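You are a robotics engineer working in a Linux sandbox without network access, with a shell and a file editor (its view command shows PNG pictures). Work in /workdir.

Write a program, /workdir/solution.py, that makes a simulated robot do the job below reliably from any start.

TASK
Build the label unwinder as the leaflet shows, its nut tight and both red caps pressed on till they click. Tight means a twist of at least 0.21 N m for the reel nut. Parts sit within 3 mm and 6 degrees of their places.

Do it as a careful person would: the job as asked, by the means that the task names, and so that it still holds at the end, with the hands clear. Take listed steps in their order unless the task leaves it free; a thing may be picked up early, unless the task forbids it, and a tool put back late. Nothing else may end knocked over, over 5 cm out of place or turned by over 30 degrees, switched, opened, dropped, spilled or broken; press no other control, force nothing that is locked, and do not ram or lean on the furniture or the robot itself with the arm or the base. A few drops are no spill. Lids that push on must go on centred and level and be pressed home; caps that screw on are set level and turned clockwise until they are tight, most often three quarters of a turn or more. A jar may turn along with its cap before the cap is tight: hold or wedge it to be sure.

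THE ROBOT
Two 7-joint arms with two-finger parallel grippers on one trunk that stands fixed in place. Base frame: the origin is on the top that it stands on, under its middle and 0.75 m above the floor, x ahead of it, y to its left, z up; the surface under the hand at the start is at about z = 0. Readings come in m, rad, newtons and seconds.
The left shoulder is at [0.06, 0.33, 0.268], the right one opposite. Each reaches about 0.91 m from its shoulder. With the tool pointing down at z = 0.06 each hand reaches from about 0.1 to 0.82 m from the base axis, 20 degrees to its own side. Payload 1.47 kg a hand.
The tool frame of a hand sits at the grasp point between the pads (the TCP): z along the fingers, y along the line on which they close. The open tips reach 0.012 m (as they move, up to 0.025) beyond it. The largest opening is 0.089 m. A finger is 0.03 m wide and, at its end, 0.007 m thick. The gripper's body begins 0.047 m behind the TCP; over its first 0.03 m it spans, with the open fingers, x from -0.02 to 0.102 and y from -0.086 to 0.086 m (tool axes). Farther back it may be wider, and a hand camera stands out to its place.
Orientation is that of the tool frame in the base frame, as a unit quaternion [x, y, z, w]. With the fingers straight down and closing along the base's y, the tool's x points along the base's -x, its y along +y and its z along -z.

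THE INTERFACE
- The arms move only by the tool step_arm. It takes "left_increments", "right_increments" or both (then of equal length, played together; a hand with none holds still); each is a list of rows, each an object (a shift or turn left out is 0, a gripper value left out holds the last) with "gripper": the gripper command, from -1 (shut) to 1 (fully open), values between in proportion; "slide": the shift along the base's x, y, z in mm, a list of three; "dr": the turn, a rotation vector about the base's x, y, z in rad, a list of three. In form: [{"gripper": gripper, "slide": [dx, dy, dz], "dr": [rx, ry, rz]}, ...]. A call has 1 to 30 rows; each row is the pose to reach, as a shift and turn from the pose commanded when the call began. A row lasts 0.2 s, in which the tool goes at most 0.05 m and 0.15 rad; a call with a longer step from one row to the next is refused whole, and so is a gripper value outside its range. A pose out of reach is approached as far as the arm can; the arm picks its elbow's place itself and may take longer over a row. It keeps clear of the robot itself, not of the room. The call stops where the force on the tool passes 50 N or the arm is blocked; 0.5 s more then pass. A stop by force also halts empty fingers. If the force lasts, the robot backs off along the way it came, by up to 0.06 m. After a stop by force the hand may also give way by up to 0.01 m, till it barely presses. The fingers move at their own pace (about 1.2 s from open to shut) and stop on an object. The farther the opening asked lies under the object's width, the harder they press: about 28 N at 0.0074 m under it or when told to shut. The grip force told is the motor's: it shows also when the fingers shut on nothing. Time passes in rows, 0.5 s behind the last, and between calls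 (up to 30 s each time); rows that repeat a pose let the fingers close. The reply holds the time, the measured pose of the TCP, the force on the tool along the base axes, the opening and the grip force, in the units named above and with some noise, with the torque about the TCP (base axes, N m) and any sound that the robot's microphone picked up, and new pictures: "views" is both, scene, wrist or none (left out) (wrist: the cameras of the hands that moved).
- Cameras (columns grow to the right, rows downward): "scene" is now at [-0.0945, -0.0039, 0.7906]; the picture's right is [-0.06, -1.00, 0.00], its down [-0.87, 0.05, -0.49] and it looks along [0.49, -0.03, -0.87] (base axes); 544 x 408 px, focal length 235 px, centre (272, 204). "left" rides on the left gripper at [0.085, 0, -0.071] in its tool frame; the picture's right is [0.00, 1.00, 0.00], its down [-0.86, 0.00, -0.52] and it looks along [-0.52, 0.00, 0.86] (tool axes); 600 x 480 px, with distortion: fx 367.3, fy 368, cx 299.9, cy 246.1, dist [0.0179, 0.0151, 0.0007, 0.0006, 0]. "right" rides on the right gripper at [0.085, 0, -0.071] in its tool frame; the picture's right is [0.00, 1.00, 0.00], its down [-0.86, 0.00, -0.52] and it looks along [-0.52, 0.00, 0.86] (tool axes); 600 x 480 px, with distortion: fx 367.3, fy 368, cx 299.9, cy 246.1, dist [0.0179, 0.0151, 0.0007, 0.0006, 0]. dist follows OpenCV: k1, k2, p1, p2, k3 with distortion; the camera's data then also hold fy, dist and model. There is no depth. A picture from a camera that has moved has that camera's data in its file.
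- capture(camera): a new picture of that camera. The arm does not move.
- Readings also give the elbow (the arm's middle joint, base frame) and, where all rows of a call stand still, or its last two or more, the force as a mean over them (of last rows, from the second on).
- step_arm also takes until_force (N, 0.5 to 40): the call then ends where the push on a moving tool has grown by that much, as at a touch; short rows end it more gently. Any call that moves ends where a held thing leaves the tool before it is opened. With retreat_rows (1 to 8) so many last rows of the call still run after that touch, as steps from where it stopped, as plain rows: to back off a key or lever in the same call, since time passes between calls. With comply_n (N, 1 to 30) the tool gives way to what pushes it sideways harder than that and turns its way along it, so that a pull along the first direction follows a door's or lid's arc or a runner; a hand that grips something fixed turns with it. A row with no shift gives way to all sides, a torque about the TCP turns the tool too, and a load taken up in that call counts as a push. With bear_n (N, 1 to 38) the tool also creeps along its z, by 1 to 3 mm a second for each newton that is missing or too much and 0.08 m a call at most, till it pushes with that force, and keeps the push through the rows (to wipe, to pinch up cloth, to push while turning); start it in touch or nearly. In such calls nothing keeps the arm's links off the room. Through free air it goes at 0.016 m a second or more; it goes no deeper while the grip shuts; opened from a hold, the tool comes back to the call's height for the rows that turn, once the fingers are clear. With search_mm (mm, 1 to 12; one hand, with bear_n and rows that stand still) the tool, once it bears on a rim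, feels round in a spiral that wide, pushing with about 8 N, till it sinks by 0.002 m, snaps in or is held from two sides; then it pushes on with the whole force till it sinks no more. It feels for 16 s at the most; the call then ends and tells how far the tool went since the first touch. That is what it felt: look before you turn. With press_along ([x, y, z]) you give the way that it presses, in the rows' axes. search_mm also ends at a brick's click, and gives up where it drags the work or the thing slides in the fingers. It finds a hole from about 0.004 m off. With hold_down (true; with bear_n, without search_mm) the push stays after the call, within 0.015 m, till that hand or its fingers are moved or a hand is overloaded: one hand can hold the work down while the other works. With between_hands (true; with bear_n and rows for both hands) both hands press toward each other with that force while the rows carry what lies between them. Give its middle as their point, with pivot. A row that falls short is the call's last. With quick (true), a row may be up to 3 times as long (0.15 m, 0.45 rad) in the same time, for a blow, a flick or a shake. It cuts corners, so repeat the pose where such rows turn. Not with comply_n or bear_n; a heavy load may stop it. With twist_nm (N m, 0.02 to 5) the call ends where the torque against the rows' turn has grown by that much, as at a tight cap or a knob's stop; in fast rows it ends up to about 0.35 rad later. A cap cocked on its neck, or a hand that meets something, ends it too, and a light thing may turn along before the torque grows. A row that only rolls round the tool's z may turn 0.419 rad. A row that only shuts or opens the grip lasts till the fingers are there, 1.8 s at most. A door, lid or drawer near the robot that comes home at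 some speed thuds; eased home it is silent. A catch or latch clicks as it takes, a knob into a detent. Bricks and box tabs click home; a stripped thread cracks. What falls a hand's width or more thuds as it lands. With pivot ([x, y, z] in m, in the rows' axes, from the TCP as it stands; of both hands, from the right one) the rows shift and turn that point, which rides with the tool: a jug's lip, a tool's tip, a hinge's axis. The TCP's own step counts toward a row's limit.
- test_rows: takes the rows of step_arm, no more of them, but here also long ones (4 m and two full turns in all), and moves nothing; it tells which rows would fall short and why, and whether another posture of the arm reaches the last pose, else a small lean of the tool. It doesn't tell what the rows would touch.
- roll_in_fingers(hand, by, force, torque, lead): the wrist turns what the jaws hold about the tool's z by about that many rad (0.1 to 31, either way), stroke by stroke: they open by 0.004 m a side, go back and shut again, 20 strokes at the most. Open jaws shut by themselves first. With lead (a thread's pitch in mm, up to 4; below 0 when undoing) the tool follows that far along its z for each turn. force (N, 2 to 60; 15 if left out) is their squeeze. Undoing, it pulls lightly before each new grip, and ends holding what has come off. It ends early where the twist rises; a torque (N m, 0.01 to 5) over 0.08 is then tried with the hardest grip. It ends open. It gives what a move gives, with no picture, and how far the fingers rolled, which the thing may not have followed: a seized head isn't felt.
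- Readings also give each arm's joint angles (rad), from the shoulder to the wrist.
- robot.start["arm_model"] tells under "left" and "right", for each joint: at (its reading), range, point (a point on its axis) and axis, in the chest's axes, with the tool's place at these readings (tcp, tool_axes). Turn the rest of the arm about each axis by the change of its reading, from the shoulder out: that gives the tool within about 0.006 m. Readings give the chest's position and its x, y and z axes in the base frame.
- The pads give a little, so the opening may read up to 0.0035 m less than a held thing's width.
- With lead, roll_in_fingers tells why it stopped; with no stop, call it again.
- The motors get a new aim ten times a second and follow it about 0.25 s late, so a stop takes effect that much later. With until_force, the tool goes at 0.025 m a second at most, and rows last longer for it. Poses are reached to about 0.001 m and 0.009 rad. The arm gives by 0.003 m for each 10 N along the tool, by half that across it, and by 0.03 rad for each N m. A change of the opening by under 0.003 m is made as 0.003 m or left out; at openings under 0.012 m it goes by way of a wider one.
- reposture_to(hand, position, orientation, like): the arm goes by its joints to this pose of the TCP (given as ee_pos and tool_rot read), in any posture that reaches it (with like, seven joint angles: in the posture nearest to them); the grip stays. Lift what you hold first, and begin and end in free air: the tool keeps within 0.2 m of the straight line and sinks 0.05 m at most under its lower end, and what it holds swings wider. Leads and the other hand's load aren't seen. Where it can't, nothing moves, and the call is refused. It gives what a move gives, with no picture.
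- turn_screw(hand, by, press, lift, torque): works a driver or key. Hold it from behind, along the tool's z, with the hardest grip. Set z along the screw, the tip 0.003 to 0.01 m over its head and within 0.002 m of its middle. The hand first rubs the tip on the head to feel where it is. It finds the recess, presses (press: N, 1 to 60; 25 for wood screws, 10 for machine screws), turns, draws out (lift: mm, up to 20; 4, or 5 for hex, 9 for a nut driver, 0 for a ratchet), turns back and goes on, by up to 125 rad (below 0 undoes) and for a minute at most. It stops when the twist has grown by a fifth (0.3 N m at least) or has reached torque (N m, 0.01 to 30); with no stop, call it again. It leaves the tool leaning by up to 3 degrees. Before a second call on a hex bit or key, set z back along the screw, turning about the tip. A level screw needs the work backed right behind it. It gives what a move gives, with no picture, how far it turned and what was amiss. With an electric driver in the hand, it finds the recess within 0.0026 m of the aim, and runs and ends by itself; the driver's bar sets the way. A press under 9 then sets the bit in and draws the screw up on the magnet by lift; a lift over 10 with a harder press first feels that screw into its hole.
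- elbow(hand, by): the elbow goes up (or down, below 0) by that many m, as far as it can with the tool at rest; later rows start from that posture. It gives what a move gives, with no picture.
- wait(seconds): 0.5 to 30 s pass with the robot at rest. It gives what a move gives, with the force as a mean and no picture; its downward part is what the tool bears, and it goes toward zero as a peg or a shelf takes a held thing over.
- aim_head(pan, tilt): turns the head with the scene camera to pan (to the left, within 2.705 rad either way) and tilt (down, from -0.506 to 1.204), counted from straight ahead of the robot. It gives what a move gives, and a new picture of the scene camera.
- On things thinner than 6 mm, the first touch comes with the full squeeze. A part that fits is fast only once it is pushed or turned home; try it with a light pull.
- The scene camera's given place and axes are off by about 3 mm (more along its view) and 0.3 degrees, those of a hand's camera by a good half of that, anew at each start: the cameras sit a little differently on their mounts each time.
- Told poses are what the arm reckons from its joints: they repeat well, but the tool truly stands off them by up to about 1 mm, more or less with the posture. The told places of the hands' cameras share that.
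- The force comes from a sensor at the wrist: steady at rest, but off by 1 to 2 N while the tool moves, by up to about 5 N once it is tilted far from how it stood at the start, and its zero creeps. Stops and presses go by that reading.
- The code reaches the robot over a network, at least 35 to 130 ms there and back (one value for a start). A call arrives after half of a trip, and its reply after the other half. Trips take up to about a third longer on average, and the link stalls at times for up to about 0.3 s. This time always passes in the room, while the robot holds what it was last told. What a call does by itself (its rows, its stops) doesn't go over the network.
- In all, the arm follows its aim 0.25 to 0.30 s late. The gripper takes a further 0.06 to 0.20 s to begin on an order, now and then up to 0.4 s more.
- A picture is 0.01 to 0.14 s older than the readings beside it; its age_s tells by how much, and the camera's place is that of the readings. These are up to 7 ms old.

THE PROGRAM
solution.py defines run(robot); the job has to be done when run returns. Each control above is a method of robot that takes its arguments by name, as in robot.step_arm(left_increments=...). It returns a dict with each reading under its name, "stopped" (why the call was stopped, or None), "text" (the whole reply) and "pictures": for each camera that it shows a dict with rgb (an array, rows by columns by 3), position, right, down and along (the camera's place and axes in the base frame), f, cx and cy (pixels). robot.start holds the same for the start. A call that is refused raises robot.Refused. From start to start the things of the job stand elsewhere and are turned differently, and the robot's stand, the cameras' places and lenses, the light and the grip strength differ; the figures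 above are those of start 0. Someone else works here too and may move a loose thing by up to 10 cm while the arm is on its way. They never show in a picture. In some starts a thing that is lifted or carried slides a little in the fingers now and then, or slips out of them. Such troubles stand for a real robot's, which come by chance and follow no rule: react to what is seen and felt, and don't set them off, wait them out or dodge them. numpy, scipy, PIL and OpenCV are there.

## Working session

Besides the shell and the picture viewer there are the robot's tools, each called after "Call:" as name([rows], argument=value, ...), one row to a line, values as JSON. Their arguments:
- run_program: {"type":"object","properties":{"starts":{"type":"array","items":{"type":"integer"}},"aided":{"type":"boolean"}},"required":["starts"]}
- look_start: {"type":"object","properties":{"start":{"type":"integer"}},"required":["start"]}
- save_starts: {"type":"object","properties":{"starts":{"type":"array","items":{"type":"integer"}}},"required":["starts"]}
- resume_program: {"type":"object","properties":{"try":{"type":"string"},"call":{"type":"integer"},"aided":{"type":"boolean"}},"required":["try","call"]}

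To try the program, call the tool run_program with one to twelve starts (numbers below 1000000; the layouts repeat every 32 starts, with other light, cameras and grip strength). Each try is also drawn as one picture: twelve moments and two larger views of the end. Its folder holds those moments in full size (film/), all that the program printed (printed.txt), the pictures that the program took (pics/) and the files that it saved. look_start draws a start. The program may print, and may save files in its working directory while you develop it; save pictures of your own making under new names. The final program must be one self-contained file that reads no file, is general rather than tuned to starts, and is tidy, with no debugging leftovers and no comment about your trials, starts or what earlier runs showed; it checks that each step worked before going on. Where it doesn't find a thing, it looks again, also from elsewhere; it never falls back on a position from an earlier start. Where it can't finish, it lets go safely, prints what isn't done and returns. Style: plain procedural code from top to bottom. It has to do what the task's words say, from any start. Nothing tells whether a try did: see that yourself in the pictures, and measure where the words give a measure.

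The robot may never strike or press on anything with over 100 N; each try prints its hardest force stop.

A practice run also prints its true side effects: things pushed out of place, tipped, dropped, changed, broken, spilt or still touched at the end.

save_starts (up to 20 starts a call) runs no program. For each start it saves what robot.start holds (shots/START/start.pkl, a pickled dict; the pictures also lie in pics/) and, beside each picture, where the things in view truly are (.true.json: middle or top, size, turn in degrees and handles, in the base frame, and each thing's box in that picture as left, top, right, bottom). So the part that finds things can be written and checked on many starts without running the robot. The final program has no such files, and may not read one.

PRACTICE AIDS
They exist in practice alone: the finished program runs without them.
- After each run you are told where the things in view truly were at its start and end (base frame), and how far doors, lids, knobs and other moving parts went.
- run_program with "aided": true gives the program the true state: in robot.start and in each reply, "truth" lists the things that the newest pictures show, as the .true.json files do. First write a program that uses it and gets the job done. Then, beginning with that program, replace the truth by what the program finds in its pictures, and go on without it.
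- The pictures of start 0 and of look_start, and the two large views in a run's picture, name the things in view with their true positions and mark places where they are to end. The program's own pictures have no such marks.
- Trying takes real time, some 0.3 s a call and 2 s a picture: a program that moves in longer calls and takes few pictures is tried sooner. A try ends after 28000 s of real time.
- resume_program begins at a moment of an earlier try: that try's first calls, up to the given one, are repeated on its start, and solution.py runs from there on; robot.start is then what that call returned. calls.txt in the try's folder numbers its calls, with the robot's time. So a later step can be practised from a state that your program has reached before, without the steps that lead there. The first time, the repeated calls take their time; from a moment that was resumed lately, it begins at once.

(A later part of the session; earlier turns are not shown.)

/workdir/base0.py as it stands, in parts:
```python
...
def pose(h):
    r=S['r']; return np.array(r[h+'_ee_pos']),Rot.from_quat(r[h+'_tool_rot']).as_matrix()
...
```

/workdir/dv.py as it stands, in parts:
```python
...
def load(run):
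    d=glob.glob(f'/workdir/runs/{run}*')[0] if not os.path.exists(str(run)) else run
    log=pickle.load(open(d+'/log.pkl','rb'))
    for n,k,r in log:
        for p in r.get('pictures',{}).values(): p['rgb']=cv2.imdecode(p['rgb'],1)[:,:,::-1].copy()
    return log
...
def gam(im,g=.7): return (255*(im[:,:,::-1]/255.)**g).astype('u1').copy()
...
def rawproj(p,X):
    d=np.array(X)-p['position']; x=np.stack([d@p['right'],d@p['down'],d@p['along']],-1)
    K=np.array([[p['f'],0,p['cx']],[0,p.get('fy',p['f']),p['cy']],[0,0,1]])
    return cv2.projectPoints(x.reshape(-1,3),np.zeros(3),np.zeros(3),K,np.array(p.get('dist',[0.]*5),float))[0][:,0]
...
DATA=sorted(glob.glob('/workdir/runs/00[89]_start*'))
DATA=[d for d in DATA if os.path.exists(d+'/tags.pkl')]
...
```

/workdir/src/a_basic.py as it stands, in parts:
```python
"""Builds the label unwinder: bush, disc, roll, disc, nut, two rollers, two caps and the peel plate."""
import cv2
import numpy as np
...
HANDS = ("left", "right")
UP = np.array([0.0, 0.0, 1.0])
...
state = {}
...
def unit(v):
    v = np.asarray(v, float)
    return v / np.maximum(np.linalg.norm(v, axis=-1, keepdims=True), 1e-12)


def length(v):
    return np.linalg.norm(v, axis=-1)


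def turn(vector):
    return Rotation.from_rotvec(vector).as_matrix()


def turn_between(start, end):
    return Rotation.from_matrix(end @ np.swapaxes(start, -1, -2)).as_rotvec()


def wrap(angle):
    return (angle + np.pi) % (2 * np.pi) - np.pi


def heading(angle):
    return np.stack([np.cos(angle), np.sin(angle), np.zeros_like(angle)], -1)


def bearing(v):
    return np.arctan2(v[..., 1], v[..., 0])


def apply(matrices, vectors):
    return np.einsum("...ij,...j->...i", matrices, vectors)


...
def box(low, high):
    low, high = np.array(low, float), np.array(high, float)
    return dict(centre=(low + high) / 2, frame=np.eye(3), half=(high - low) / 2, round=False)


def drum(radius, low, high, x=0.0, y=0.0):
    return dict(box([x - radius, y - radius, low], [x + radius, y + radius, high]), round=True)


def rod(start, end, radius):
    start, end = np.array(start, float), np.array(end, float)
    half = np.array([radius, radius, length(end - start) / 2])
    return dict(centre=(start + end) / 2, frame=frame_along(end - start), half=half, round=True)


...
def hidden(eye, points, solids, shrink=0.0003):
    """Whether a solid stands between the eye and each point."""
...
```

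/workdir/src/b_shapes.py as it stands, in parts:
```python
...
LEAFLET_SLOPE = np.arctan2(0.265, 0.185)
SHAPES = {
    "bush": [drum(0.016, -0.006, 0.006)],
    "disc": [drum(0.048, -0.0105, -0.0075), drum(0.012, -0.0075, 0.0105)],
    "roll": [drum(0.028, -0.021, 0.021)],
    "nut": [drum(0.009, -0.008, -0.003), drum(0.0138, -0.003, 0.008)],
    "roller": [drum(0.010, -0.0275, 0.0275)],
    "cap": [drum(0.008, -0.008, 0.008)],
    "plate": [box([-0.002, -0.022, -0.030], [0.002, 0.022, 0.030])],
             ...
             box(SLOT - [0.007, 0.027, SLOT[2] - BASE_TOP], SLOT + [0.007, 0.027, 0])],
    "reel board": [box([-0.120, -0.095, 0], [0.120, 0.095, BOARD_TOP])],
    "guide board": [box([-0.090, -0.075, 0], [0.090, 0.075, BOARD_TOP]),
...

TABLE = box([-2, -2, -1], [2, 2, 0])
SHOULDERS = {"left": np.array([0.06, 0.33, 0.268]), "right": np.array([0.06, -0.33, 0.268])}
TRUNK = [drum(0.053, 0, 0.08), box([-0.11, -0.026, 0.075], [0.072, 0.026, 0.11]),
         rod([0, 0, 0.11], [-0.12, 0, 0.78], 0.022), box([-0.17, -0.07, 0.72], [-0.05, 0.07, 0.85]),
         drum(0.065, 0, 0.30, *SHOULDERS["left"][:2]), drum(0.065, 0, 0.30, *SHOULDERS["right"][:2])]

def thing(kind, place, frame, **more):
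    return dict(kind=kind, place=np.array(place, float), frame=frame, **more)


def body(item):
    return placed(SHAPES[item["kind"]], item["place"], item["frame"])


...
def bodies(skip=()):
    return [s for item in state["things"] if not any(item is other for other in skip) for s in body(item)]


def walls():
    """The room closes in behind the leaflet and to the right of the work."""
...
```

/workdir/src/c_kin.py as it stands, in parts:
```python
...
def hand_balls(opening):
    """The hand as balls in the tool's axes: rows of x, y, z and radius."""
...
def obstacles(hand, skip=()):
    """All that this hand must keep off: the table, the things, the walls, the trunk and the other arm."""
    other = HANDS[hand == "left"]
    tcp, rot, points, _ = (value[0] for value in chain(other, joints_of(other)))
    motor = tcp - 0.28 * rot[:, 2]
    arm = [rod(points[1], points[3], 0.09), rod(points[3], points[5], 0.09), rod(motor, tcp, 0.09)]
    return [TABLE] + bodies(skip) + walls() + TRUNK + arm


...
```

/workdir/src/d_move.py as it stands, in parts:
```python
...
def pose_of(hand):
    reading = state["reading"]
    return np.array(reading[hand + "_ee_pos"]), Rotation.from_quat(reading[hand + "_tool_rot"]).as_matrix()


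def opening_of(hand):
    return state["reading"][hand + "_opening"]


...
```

```bash
cd /workdir
mv src/e_look.py src/g_look.py
python3 - <<'E'
s=open('src/b_shapes.py').read()
s=s.replace('''TABLE = box(''','''# Round edges that lie within a face: radius and height of bores and of the roll's core.
RINGS = {
    "bush": [(0.0045, -0.006), (0.0045, 0.006)],
    "disc": [(0.0045, -0.0105), (0.0045, 0.0105)],
    "roll": [(0.013, -0.021), (0.013, 0.021)],
    "nut": [(0.004, -0.008), (0.004, 0.008)],
    "roller": [(0.0035, -0.0275), (0.0035, 0.0275)],
    "cap": [(0.003, -0.008)],
}

TABLE = box(''')
s=s.replace('"cap": [drum(0.008, -0.008, 0.008)]','"cap": [drum(0.008, -0.008, 0.0065)]')
s=s.replace('''TRUNK = [drum(0.053, 0, 0.08), box([-0.11, -0.026, 0.075], [0.072, 0.026, 0.11]),
         rod([0, 0, 0.11], [-0.12, 0, 0.78], 0.022), box([-0.17, -0.07, 0.72], [-0.05, 0.07, 0.85]),
''','''HEAD = box([-0.17, -0.07, 0.70], [-0.05, 0.07, 0.85])
TRUNK = [drum(0.053, 0, 0.08), box([-0.11, -0.026, 0.075], [0.072, 0.026, 0.11]),
         rod([0, 0, 0.11], [-0.107, 0, 0.70], 0.022),
''')
open('src/b_shapes.py','w').write(s)
s=open('src/c_kin.py').read()
s=s.replace("walls() + TRUNK + arm","walls() + TRUNK + [HEAD] + arm")
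open('src/c_kin.py','w').write(s)
E
cat > src/e_see.py <<'E'


# ---------------------------------------------------------------- pictures and their colours

def project(picture, points):
    """The pixels at which points show, and their depths."""
    local = (points - picture["position"]) @ picture["axes"]
    depth = np.maximum(local[..., 2], 0.005)
    return local[..., :2] / depth[..., None] * picture["f"] + picture["centre"], depth


def rays(picture, stride):
    """The direction of sight for every so many pixels."""
    rows, columns = picture["clear"].shape
    pixels = np.stack(np.meshgrid(np.arange(stride // 2, columns, stride), np.arange(stride // 2, rows, stride)), -1)
    flat = (pixels - picture["centre"]) / picture["f"]
    return np.concatenate([flat, np.ones_like(flat[..., :1])], -1) @ picture["axes"].T


def on_table(picture, stride):
    sight = rays(picture, stride)
    return picture["position"] - sight * picture["position"][2] / np.minimum(sight[..., 2:], -0.05)


def sample(image, pixels):
    flat = pixels.reshape(-1, pixels.shape[-2], 2).astype(np.float32)
    values = np.concatenate([cv2.remap(image, flat[i:i + 30000], None, cv2.INTER_LINEAR)
                             for i in range(0, len(flat), 30000)])
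    return values.reshape(pixels.shape[:-1] + image.shape[2:])


def mount(picture):
    """Sets the camera's place and axes from the told ones and what is known of its mount."""
    offset = state["mount"].get(picture["camera"], np.zeros(6))
    position, axes = picture["told"]
    picture.update(position=position + axes @ offset[:3], axes=axes @ turn(offset[3:]))


def table_colour(picture, chroma):
    """The table's colour as this camera shows it; all other colours are judged against it."""
    ground = on_table(picture, 4)
    values = chroma[2::4, 2::4][(picture["clear"][2::4, 2::4] > 0) & (length(ground - [0.3, -0.05, 0]) < 0.45)]
    colour = state["table colour"].get(picture["camera"])
    if colour is None:
        counts, reds, blues = np.histogram2d(*values.T, 50, [(-0.3, 0.1), (-0.2, 0.2)])
        peak = np.unravel_index(cv2.GaussianBlur(counts, (0, 0), 1.2).argmax(), counts.shape)
        colour = state["table colour"][picture["camera"]] = np.array([reds[peak[0]], blues[peak[1]]]) + 0.004
    for _ in range(3):
        close = values[length(values - colour) < 0.03]
        colour = (close.sum(0) + 300 * colour) / (len(close) + 300)
    return colour


def develop(camera, raw):
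    """Makes a camera's picture ready for measuring: no distortion, the hand masked, colours balanced."""
    rgb = raw["rgb"].astype(np.float32)
    lens = np.array([[raw["f"], 0, raw["cx"]], [0, raw.get("fy", raw["f"]), raw["cy"]], [0, 0, 1]])
    plain = np.array([[raw["f"], 0, raw["cx"]], [0, raw["f"], raw["cy"]], [0, 0, 1]])
    maps = cv2.initUndistortRectifyMap(lens, np.array(raw.get("dist", np.zeros(5)), float), None, plain,
                                       rgb.shape[1::-1], cv2.CV_32FC1)
    rgb = cv2.remap(rgb, *maps, cv2.INTER_CUBIC, borderMode=cv2.BORDER_REPLICATE).clip(0, 255)
    axes = Rotation.from_matrix(np.column_stack([raw["right"], raw["down"], raw["along"]])).as_matrix()
    picture = dict(camera=camera, told=(np.array(raw["position"]), axes), f=raw["f"], lens=plain, maps={},
                   centre=plain[:2, 2], rgb=cv2.GaussianBlur(rgb, (0, 0), 0.7), clear=np.zeros(rgb.shape[:2], np.float32))
    mount(picture)
    picture["clear"][4:-4, 4:-4] = 1
    if camera in HANDS:
        tcp, frame = pose_of(camera)
        picture["tool"] = (tcp, frame)
        balls = hand_balls(opening_of(camera))
        balls = balls[balls[:, 2] > -0.06]
        for pixel, depth, radius in zip(*project(picture, tcp + balls[:, :3] @ frame.T), balls[:, 3]):
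            cv2.circle(picture["clear"], pixel.round().astype(int).tolist(),
                       int((radius + 0.002) / depth * picture["f"]), 0, -1)
    logs = np.log(cv2.GaussianBlur(rgb, (0, 0), 1.3 if camera in HANDS else 0.7) + 4)
    chroma = logs[..., [0, 2]] - logs[..., [1]]
    picture.update(light=logs.mean(2), chroma=(chroma - table_colour(picture, chroma)).astype(np.float32))
    return picture


def ramp(values, low, high):
    return np.clip((values - low) / (high - low), 0, 1)


def likeness(picture, material):
    """For each pixel, from 0 to 1, how much it looks like the material."""
    if material not in picture["maps"]:
        red, blue = picture["chroma"][..., 0], picture["chroma"][..., 1]

        def near(red_there, blue_there, radius):
            return ramp(np.hypot(red - red_there, blue - blue_there), 1.8 * radius, radius)

        if material == "table":
            value = near(0, 0, 0.03)
        elif material == "wood":
            value = near(0.25, -0.29, 0.08)
        elif material == "grey":
            value = near(0.035, 0.075, 0.032)
        elif material == "white":
            value = np.maximum(near(0.09, -0.055, 0.038), near(0.13, -0.13, 0.038))
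        elif material == "red":
            value = ramp(red, 0.38, 0.58) * ramp(blue + 0.6 * red, -0.1, 0.05)
        elif material == "teal":
            value = ramp(red, -0.08, -0.2)
        elif material == "brass":
            value = ramp(blue, -0.42, -0.58) * ramp(red + 0.5 * blue, 0.2, 0.1)
        else:
            size = 2 * int(0.022 * picture["f"] / picture["position"][2]) + 1
            darker = cv2.morphologyEx(picture["light"], cv2.MORPH_BLACKHAT, np.ones((size, size), np.uint8))
            value = np.maximum(ramp(darker, 0.15, 0.35) * near(0.07, 0.03, 0.11), near(0.08, 0.04, 0.022))
        picture["maps"][material] = value.astype(np.float32)
    return picture["maps"][material]


def open_view(picture, solids):
    """The pixels that show neither the hand nor one of the solids."""
    covered = hidden(picture["position"], on_table(picture, 4), solids, -0.002)
    return picture["clear"] * cv2.resize((~covered).astype(np.float32), picture["clear"].shape[::-1])


# ---------------------------------------------------------------- rough search by colour

def layers(pictures, masks, material, corner, size, step, heights):
    """For level planes over the table: how much each spot looks like the material, as a mean of the pictures."""
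    total, weight = np.zeros((2, len(heights), size, size), np.float32)
    for picture, mask in zip(pictures, masks):
        both = np.dstack([likeness(picture, material) * mask, mask])
        for i, height in enumerate(heights):
            plane = np.column_stack([[0, step, 0], [step, 0, 0], corner + height * UP - picture["position"]])
            warped = cv2.warpPerspective(both, picture["lens"] @ picture["axes"].T @ plane, (size, size),
                                         flags=cv2.INTER_LINEAR | cv2.WARP_INVERSE_MAP)
            total[i] += warped[..., 0]
            weight[i] += warped[..., 1]
    return (total + 0.002) / (weight + 0.01)


def sweep(pictures, masks, marks, poses, middle, radius, step):
    """Slides a pattern over the table within `radius` of the middle, once for each pose (height, frame).

    The marks are groups (material, points, weight). Gives the places tried and a score for each pose and place."""
    reach = max(length(points).max() for _, points, _ in marks)
    rim, span = int(reach / step) + 2, 2 * int(radius / step) + 1
    corner = (middle - step * (rim + span // 2)) * [1, 1, 0]
    scores = np.zeros((len(poses), span, span), np.float32)
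    for material, points, weight in marks:
        cells = np.round(np.array([points @ frame.T + height * UP for height, frame in poses]) / step).astype(int)
        levels, index = np.unique(cells[..., 2], return_inverse=True)
        volume = layers(pictures, masks, material, corner, span + 2 * rim, step, levels * step) * (weight / len(points))
        for score, spots, planes in zip(scores, cells + rim, index.reshape(len(poses), -1)):
            for (x, y, _), plane in zip(spots, planes):
                score += volume[plane, x:x + span, y:y + span]
    grid = np.stack(np.meshgrid(np.arange(span), np.arange(span), [0], indexing="ij"), -1)[:, :, 0]
    return corner + step * (grid + [rim, rim, 0]), scores


def outline(half_x, half_y, height):
    """Points along a level rectangle."""
    share = np.linspace(-1, 1, 9)[:-1]
    corners = np.concatenate([np.column_stack([share, -np.ones(8)]), np.column_stack([np.ones(8), share])])
    return np.column_stack([np.vstack([corners, -corners]) * [half_x, half_y], np.full(32, height)])


def fixture_marks(kind):
    """What colours to expect in and round the leaflet, a board or the base."""
    if kind == "leaflet":
        def sheet(across, up):
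            return np.array([[a, u * np.cos(LEAFLET_SLOPE), u * np.sin(LEAFLET_SLOPE)] for a in across for u in up])
        along = np.linspace(-0.2, 0.2, 15)
        border = np.vstack([sheet(along, [0.007]), sheet([-0.203, 0.203], np.linspace(0.02, 0.3, 10))])
        beside = np.vstack([sheet(along, [-0.012]) * [1, 1, 0] - [0, 0.004, 0], sheet([-0.225, 0.225], [0.01, 0.03, 0.05])])
        return [("white", border, 1), ("white", sheet(along, [0.08, 0.16, 0.24]), 0.5), ("table", beside, 1)]
    half_x, half_y, half_z = SHAPES[kind][0]["half"]
    inside = np.vstack([outline(half_x - 0.007, half_y - 0.007, 2 * half_z), outline(half_x / 2, half_y / 2, 2 * half_z)])
    around = outline(half_x + 0.010, half_y + 0.010, 0.0)
    if kind == "base":
        return [("grey", inside, 1), ("table", around, 0.5)]
    return [("wood", inside, 1), ("teal", inside, 0.9 if kind == "reel board" else -1), ("table", around, 0.8)]


def rough_fixture(kind, pictures, middle, radius):
    """The best place and turn for the leaflet, a board or the base, by colour alone."""
    others = [s for item in state["things"] if item["kind"] == "leaflet" != kind for s in body(item)]
    masks = [open_view(picture, TRUNK + others) for picture in pictures]
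    yaws = np.radians(np.arange(-180, 0, 3))
    poses = [(0.0, turn(yaw * UP)) for yaw in yaws]
    places, scores = sweep(pictures, masks, fixture_marks(kind), poses, middle, radius, 0.004)
    best = np.unravel_index(scores.argmax(), scores.shape)
    return thing(kind, places[best[1:]], poses[best[0]][1], score=float(scores[best]))


# ---------------------------------------------------------------- exact fit by edges

@functools.cache
def sharp_edges(kind):
    """Points on the rims and edges of a shape, with the direction of the edge at each."""
    points, tangents = [], []
    rings = [(radius, height * UP) for radius, height in RINGS.get(kind, [])]
    for solid in SHAPES[kind]:
        half = solid["half"]
        if solid["round"]:
            rings += [(half[0], solid["centre"] + side * half[2] * UP) for side in (-1, 1)]
            continue
        for axis in range(3):
            count = int(np.clip(half[axis] / 0.002, 2, 24))
            for first, second in ((-1, -1), (-1, 1), (1, -1), (1, 1)):
                line = np.column_stack([np.linspace(-1, 1, count + 2)[1:-1], np.full(count, first), np.full(count, second)])
                points.append(solid["centre"] + (np.roll(line, axis, 1) * half) @ solid["frame"].T)
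                tangents.append(np.tile(solid["frame"][:, axis], (count, 1)))
    for radius, centre in rings:
        angles = np.linspace(0, 2 * np.pi, int(np.clip(radius / 0.0003, 12, 48)), endpoint=False)
        points.append(centre + radius * heading(angles))
        tangents.append(heading(angles + np.pi / 2))
    return np.vstack(points), np.vstack(tangents)


def visible_edges(kind, eyes):
    """For each eye, given in the shape's axes: edge points, their directions, and which of them it sees."""
    points, tangents = ([np.broadcast_to(values, (len(eyes),) + values.shape)] for values in sharp_edges(kind))
    for solid in SHAPES[kind]:
        if solid["round"]:
            radius, _, half = solid["half"]
            towards = eyes - solid["centre"]
            spread = np.arccos(np.minimum(1, radius / length(towards[:, :2])))
            levels = np.linspace(-half, half, int(np.clip(half / 0.001, 1, 16)) + 2)[1:-1, None] * UP
            for side in (-1, 1):
                points.append(solid["centre"] + radius * heading(bearing(towards) + side * spread)[:, None] + levels)
                tangents.append(np.broadcast_to(UP, points[-1].shape))
    points = np.concatenate(points, 1)
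    return points, np.concatenate(tangents, 1), ~hidden(eyes[:, None], points, SHAPES[kind])


def match_edges(kind, places, frames, picture, reach, occluders):
    """Looks, for each pose, across every visible edge for the nearest clear step in the picture.

    Gives the edge points, how each one's pixel moves with it, its distance from the step (px),
    the step's strength from 0 to 1, and which points could be judged at all."""
    eye = picture["position"]
    points, tangents, seen = visible_edges(kind, apply(np.swapaxes(frames, 1, 2), eye - places))
    points = places[:, None] + points @ np.swapaxes(frames, 1, 2)
    pixels, depth = project(picture, points)
    seen &= sample(picture["clear"], pixels) > 0.99
    seen[seen] = ~hidden(eye, points[seen], occluders)
    gradient, miss, strength = np.zeros(points.shape), np.zeros(seen.shape), np.zeros(seen.shape)
    if seen.any():
        along = unit(project(picture, points + 0.0005 * tangents @ np.swapaxes(frames, 1, 2))[0] - pixels)[seen]
        across, pixels = along[:, ::-1] * [1, -1], pixels[seen]
        offsets = np.arange(-np.ceil(reach) - 2, np.ceil(reach) + 3)
        line = pixels[:, None] + offsets[:, None] * across[:, None]
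        profile = sum(sample(picture["rgb"], line + aside * along[:, None]) for aside in (-1.2, 0, 1.2)) / 3
        steps = length(profile[:, 2:] - profile[:, :-2]) / (profile.mean((1, 2))[:, None] + 25)
        before, here, after = steps[:, :-2], steps[:, 1:-1], steps[:, 2:]
        clear = ((here >= before) & (here > after)) * here ** 2 / (here ** 2 + 0.07 ** 2)
        best = np.arange(len(here)), (clear * np.exp(-(offsets[2:-2] / reach) ** 2)).argmax(1)
        bend = np.minimum(before[best] - 2 * here[best] + after[best], -1e-6)
        miss[seen] = offsets[2:-2][best[1]] + np.clip(0.5 * (before[best] - after[best]) / bend, -0.5, 0.5)
        strength[seen] = clear[best]
        inward = -np.sum(across * (pixels - picture["centre"]), 1, keepdims=True)
        gradient[seen] = np.hstack([picture["f"] * across, inward]) @ picture["axes"].T / depth[seen, None]
    return points, gradient, miss, strength, seen


def trust(miss, strength, reach):
    return strength / (1 + (miss / max(0.7, reach / 3)) ** 2)


def fit(kind, places, frames, pictures, leeway, occluders=(), reaches=(6, 5, 4, 3, 2, 2, 1.5)):
    """Draws each pose onto the edges in the pictures. `leeway` is how far it may shift and turn (6 numbers).

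    Gives the new places and frames and, from 0 to 1, how well each picture bears out each pose."""
    first_places = places = np.array(places, float).reshape(-1, 3)
    first_frames = frames = np.array(frames, float).reshape(-1, 3, 3)
    stiffness = 3 / np.square(leeway)
    for reach in reaches:
        normal = np.tile(np.diag(stiffness), (len(places), 1, 1))
        pull = stiffness * np.hstack([first_places - places, turn_between(frames, first_frames)])
        support = []
        for picture in pictures:
            points, gradient, miss, strength, seen = match_edges(kind, places, frames, picture, reach, occluders)
            rows = np.concatenate([gradient, np.cross(points - places[:, None], gradient)], 2)
            weighted = np.swapaxes(rows * trust(miss, strength, reach)[..., None], 1, 2)
            normal += weighted @ rows
            pull += apply(weighted, miss)
            support.append([np.sum(strength * np.exp(-(miss / 1.2) ** 2), 1), seen.sum(1)])
        step = np.linalg.solve(normal, pull[..., None])[..., 0]
        places, frames = places + step[:, :3], turn(step[:, 3:]) @ frames
    found, tried = np.transpose(support, (1, 2, 0))
    return places, frames, found.sum(1) / (tried.sum(1) + 8)


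def calibrate(hand, base, pictures):
    """Finds how the hand's camera really sits on its mount, from pictures of the base taken from all sides."""
    stiffness = 3 / np.square([0.02, 0.02, 0.001, 0.002, 0.002, 0.2] + [0.002] * 3 + [0.004] * 3)
    offset = state["mount"].setdefault(hand, np.zeros(6))
    for reach in (5, 4, 3, 3, 2, 2, 1.5, 1.5):
        normal, pull = np.diag(stiffness), np.zeros(12)
        pull[2:5] = -stiffness[2:5] * np.append(base["place"][2], np.cross(UP, base["frame"][:, 2])[:2])
        pull[6:] = -stiffness[6:] * offset
        for picture in pictures:
            points, gradient, miss, strength, _ = (values[0] for values in match_edges(
                "base", base["place"][None], base["frame"][None], picture, reach, bodies([base])))
            rows = np.hstack([gradient, np.cross(points - base["place"], gradient), -gradient @ picture["axes"],
                              -np.cross(points - picture["position"], gradient) @ picture["axes"]])
            weighted = rows.T * trust(miss, strength, reach)
            normal, pull = normal + weighted @ rows, pull + weighted @ miss
        step = np.linalg.solve(normal, pull)
        base.update(place=base["place"] + step[:3], frame=turn(step[3:6]) @ base["frame"])
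        offset += step[6:]
        for picture in pictures:
            mount(picture)
E
sed -i 's/^import cv2$/import functools\n\nimport cv2/' src/a_basic.py
cat >> dv.py <<'E'
def developed(d):
    """-> list of (tag,picture), truth things; sets state"""
    log=load(d); tags,th=pickle.load(open(d+'/tags.pkl','rb'))
    state.clear(); state.update({'arm_model':log[0][2]['arm_model'],'chest':np.array([0,0,.268]),'things':[],'load':dict(left=None,right=None),'mount':{},'table colour':{}})
    out=[]
    for n,k,r in log[1:]:
        if 'left_ee_pos' in r: state['reading']=r
        for c,p in r.get('pictures',{}).items():
            t=tags[len(out)]; out.append((t if t!='scene' else ('scene',None),develop(c,p)))
    return out,th
def draw(p,items,z=1,at=None,r=60,col=(0,255,255),occ=()):
    im=gam(p['rgb']); o=np.zeros(2)
    if at is not None:
        u=project(p,np.array(at))[0].round(); o=u-r; im=cv2.getRectSubPix(im,(2*r+1,2*r+1),(float(u[0]),float(u[1])))
    im=cv2.resize(im,None,fx=z,fy=z,interpolation=cv2.INTER_CUBIC)
    for it in items:
        X,_,_,_,seen=match_edges(it['kind'],it['place'][None],it['frame'][None],p,2,occ)
        for u in project(p,X[seen])[0]:
            v=((u-o+.5)*z-.5).round().astype(int)
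            if 0<=v[0]<im.shape[1] and 0<=v[1]<im.shape[0]: im[v[1]:v[1]+1+(z>2.5),v[0]:v[0]+1+(z>2.5)]=col
    return im
E
cat > t1.py <<'E'
from dv import *
import time
ims=[]
for d in DATA:
    D,th=developed(d); sc=D[0][1]; t0=time.time(); o=[]
    for k in('leaflet','base','reel board','guide board'):
        it=rough_fixture(k,[sc],np.array([.35,-.02,0]),.42); state['things'].append(it)
        tr=[t for t in th if t['kind']==k]
        if tr: o.append(f"{k[:4]} {it['score']:.2f} {length(it['place']-tr[0]['place'])*1000:.0f}mm {np.degrees(wrap(2*(bearing(it['frame'][:,0])-bearing(tr[0]['frame'][:,0])))/2):.0f}d")
    print(d[-8:],o,round(time.time()-t0,1),{k:v.round(2) for k,v in state['table colour'].items()})
    ims.append(draw(sc,state['things'])[40:300,90:450])
grid(ims[:12],4)
E
python3 t1.py
```

```text
8_start0 ['leaf 2.40 12mm 0d', 'base 1.41 9mm -2d', 'reel 1.34 523mm -10d', 'guid 1.39 21mm -88d'] 0.4 {'scene': array([-0.06,  0.02]), 'left': array([-0.1 ,  0.04]), 'right': array([-0.09,  0.05])}
_start26 ['leaf 2.34 3mm -1d', 'base 1.18 7mm -3d', 'reel 1.43 3mm 0d', 'guid 1.32 26mm -88d'] 0.4 {'scene': array([-0.09, -0.  ]), 'right': array([-0.13,  0.  ])}
_start48 ['leaf 2.35 4mm -1d', 'base 1.12 7mm -2d', 'reel 1.46 3mm 0d', 'guid 1.32 3mm 0d'] 0.4 {'scene': array([-0.08, -0.04]), 'left': array([-0.07, -0.06]), 'right': array([-0.1 , -0.03])}
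_start68 ['leaf 2.41 9mm -1d', 'base 1.46 9mm 0d', 'reel 1.35 522mm -87d', 'guid 1.36 1mm -1d'] 0.4 {'scene': array([-0.06, -0.03]), 'left': array([-0.09, -0.03]), 'right': array([-0.07, -0.04])}
_start69 ['leaf 2.41 9mm 0d', 'base 1.40 9mm -2d', 'reel 1.37 541mm -1d', 'guid 1.38 21mm -90d'] 0.4 {'scene': array([-0.11,  0.  ]), 'right': array([-0.1, -0. ])}
_start75 ['leaf 2.34 9mm -1d', 'base 1.24 6mm 2d', 'reel 1.44 4mm 0d', 'guid 1.33 6mm 2d'] 0.4 {'scene': array([-0.09, -0.03]), 'right': array([-0.08, -0.02])}
_start76 ['leaf 2.30 9mm -2d', 'base 1.35 6mm 2d', 'reel 1.24 16mm 0d', 'guid 1.36 4mm 1d'] 0.4 {'scene': array([-0.06, -0.06]), 'right': array([-0.01, -0.07])}
_start84 ['leaf 2.42 3mm -1d', 'base 1.40 6mm -1d', 'reel 1.25 7mm -1d', 'guid 1.39 6mm 0d'] 0.4 {'scene': array([-0.1 ,  0.07]), 'right': array([-0.08,  0.02])}
_start85 ['leaf 2.40 8mm -1d', 'base 1.46 8mm -1d', 'reel 1.37 544mm 0d', 'guid 1.34 22mm -90d'] 0.4 {'scene': array([-0.05, -0.08]), 'right': array([-0.08, -0.05])}
_start86 ['leaf 2.23 7mm 0d', 'base 1.35 5mm 1d', 'reel 1.36 532mm 0d', 'guid 1.37 5mm 1d'] 0.4 {'scene': array([ 0.08, -0.17]), 'left': array([-0.04, -0.09]), 'right': array([-0.07, -0.08])}
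_start89 ['leaf 2.35 14mm -2d', 'base 1.43 8mm 0d', 'reel 1.33 539mm 2d', 'guid 1.35 25mm -86d'] 0.4 {'scene': array([-0.06, -0.03]), 'right': array([-0.03, -0.04])}
_start92 ['leaf 2.31 11mm -2d', 'base 1.41 14mm 1d', 'reel 1.33 559mm -1d', 'guid 1.32 13mm -90d'] 0.4 {'scene': array([-0.07, -0.01]), 'right': array([-0.1 , -0.01])}
_start95 ['leaf 2.41 10mm -1d', 'base 1.41 3mm -1d', 'reel 1.38 535mm 2d', 'guid 1.37 28mm -88d'] 0.4 {'scene': array([-0.1 , -0.04]), 'right': array([-0.09,  0.01])}
```

```bash
cd /workdir && ls -la . src && wc -l src/*
```

```text
.:
total 3788
drwxr-xr-x  7 agent agent    4096 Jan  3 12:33 .
drwxr-xr-x 22 root  root     4096 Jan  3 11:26 ..
-rw-r--r--  1 agent agent 1497170 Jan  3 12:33 a.png
-rw-r--r--  1 agent agent 2002713 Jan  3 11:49 b.png
-rw-r--r--  1 agent agent    1319 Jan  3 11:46 base0.py
-rw-r--r--  1 agent agent    2327 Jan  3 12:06 collect.py
-rw-r--r--  1 agent agent    1665 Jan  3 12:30 colstat.py
-rw-r--r--  1 agent agent     653 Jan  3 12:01 dev.py
-rw-r--r--  1 agent agent    3545 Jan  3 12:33 dv.py
-rw-r--r--  1 agent agent    1765 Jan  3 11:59 kin.py
-rw-r--r--  1 agent agent    1771 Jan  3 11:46 lay.py
-rw-r--r--  1 agent agent  131255 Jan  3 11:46 lay0.png
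-rw-r--r--  1 agent agent  135598 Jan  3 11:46 lay1.png
-rw-r--r--  1 agent agent     613 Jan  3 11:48 mont.py
drwxr-xr-x  2 agent agent    4096 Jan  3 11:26 pics
-rw-r--r--  1 agent agent     793 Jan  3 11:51 rect.py
drwxr-xr-x 20 agent agent    4096 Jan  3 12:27 runs
drwxr-xr-x 36 agent agent    4096 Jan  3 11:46 shots
-rw-r--r--  1 agent agent   22527 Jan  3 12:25 solution.py
drwxr-xr-x  2 agent agent    4096 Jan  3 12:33 src
drwxr-xr-x  3 agent agent    4096 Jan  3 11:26 start0
-rw-r--r--  1 agent agent     658 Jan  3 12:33 t1.py
-rw-r--r--  1 agent agent     416 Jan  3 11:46 tab.py

src:
total 56
drwxr-xr-x 2 agent agent  4096 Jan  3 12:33 .
drwxr-xr-x 7 agent agent  4096 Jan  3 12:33 ..
-rw-r--r-- 1 agent agent  3960 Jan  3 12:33 a_basic.py
-rw-r--r-- 1 agent agent  3449 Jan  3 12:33 b_shapes.py
-rw-r--r-- 1 agent agent  6331 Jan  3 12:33 c_kin.py
-rw-r--r-- 1 agent agent  4361 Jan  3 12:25 d_move.py
-rw-r--r-- 1 agent agent 17331 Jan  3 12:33 e_see.py
-rw-r--r-- 1 agent agent  1859 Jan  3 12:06 g_look.py
  116 src/a_basic.py
   81 src/b_shapes.py
  130 src/c_kin.py
  105 src/d_move.py
  309 src/e_see.py
   37 src/g_look.py
  778 total
```

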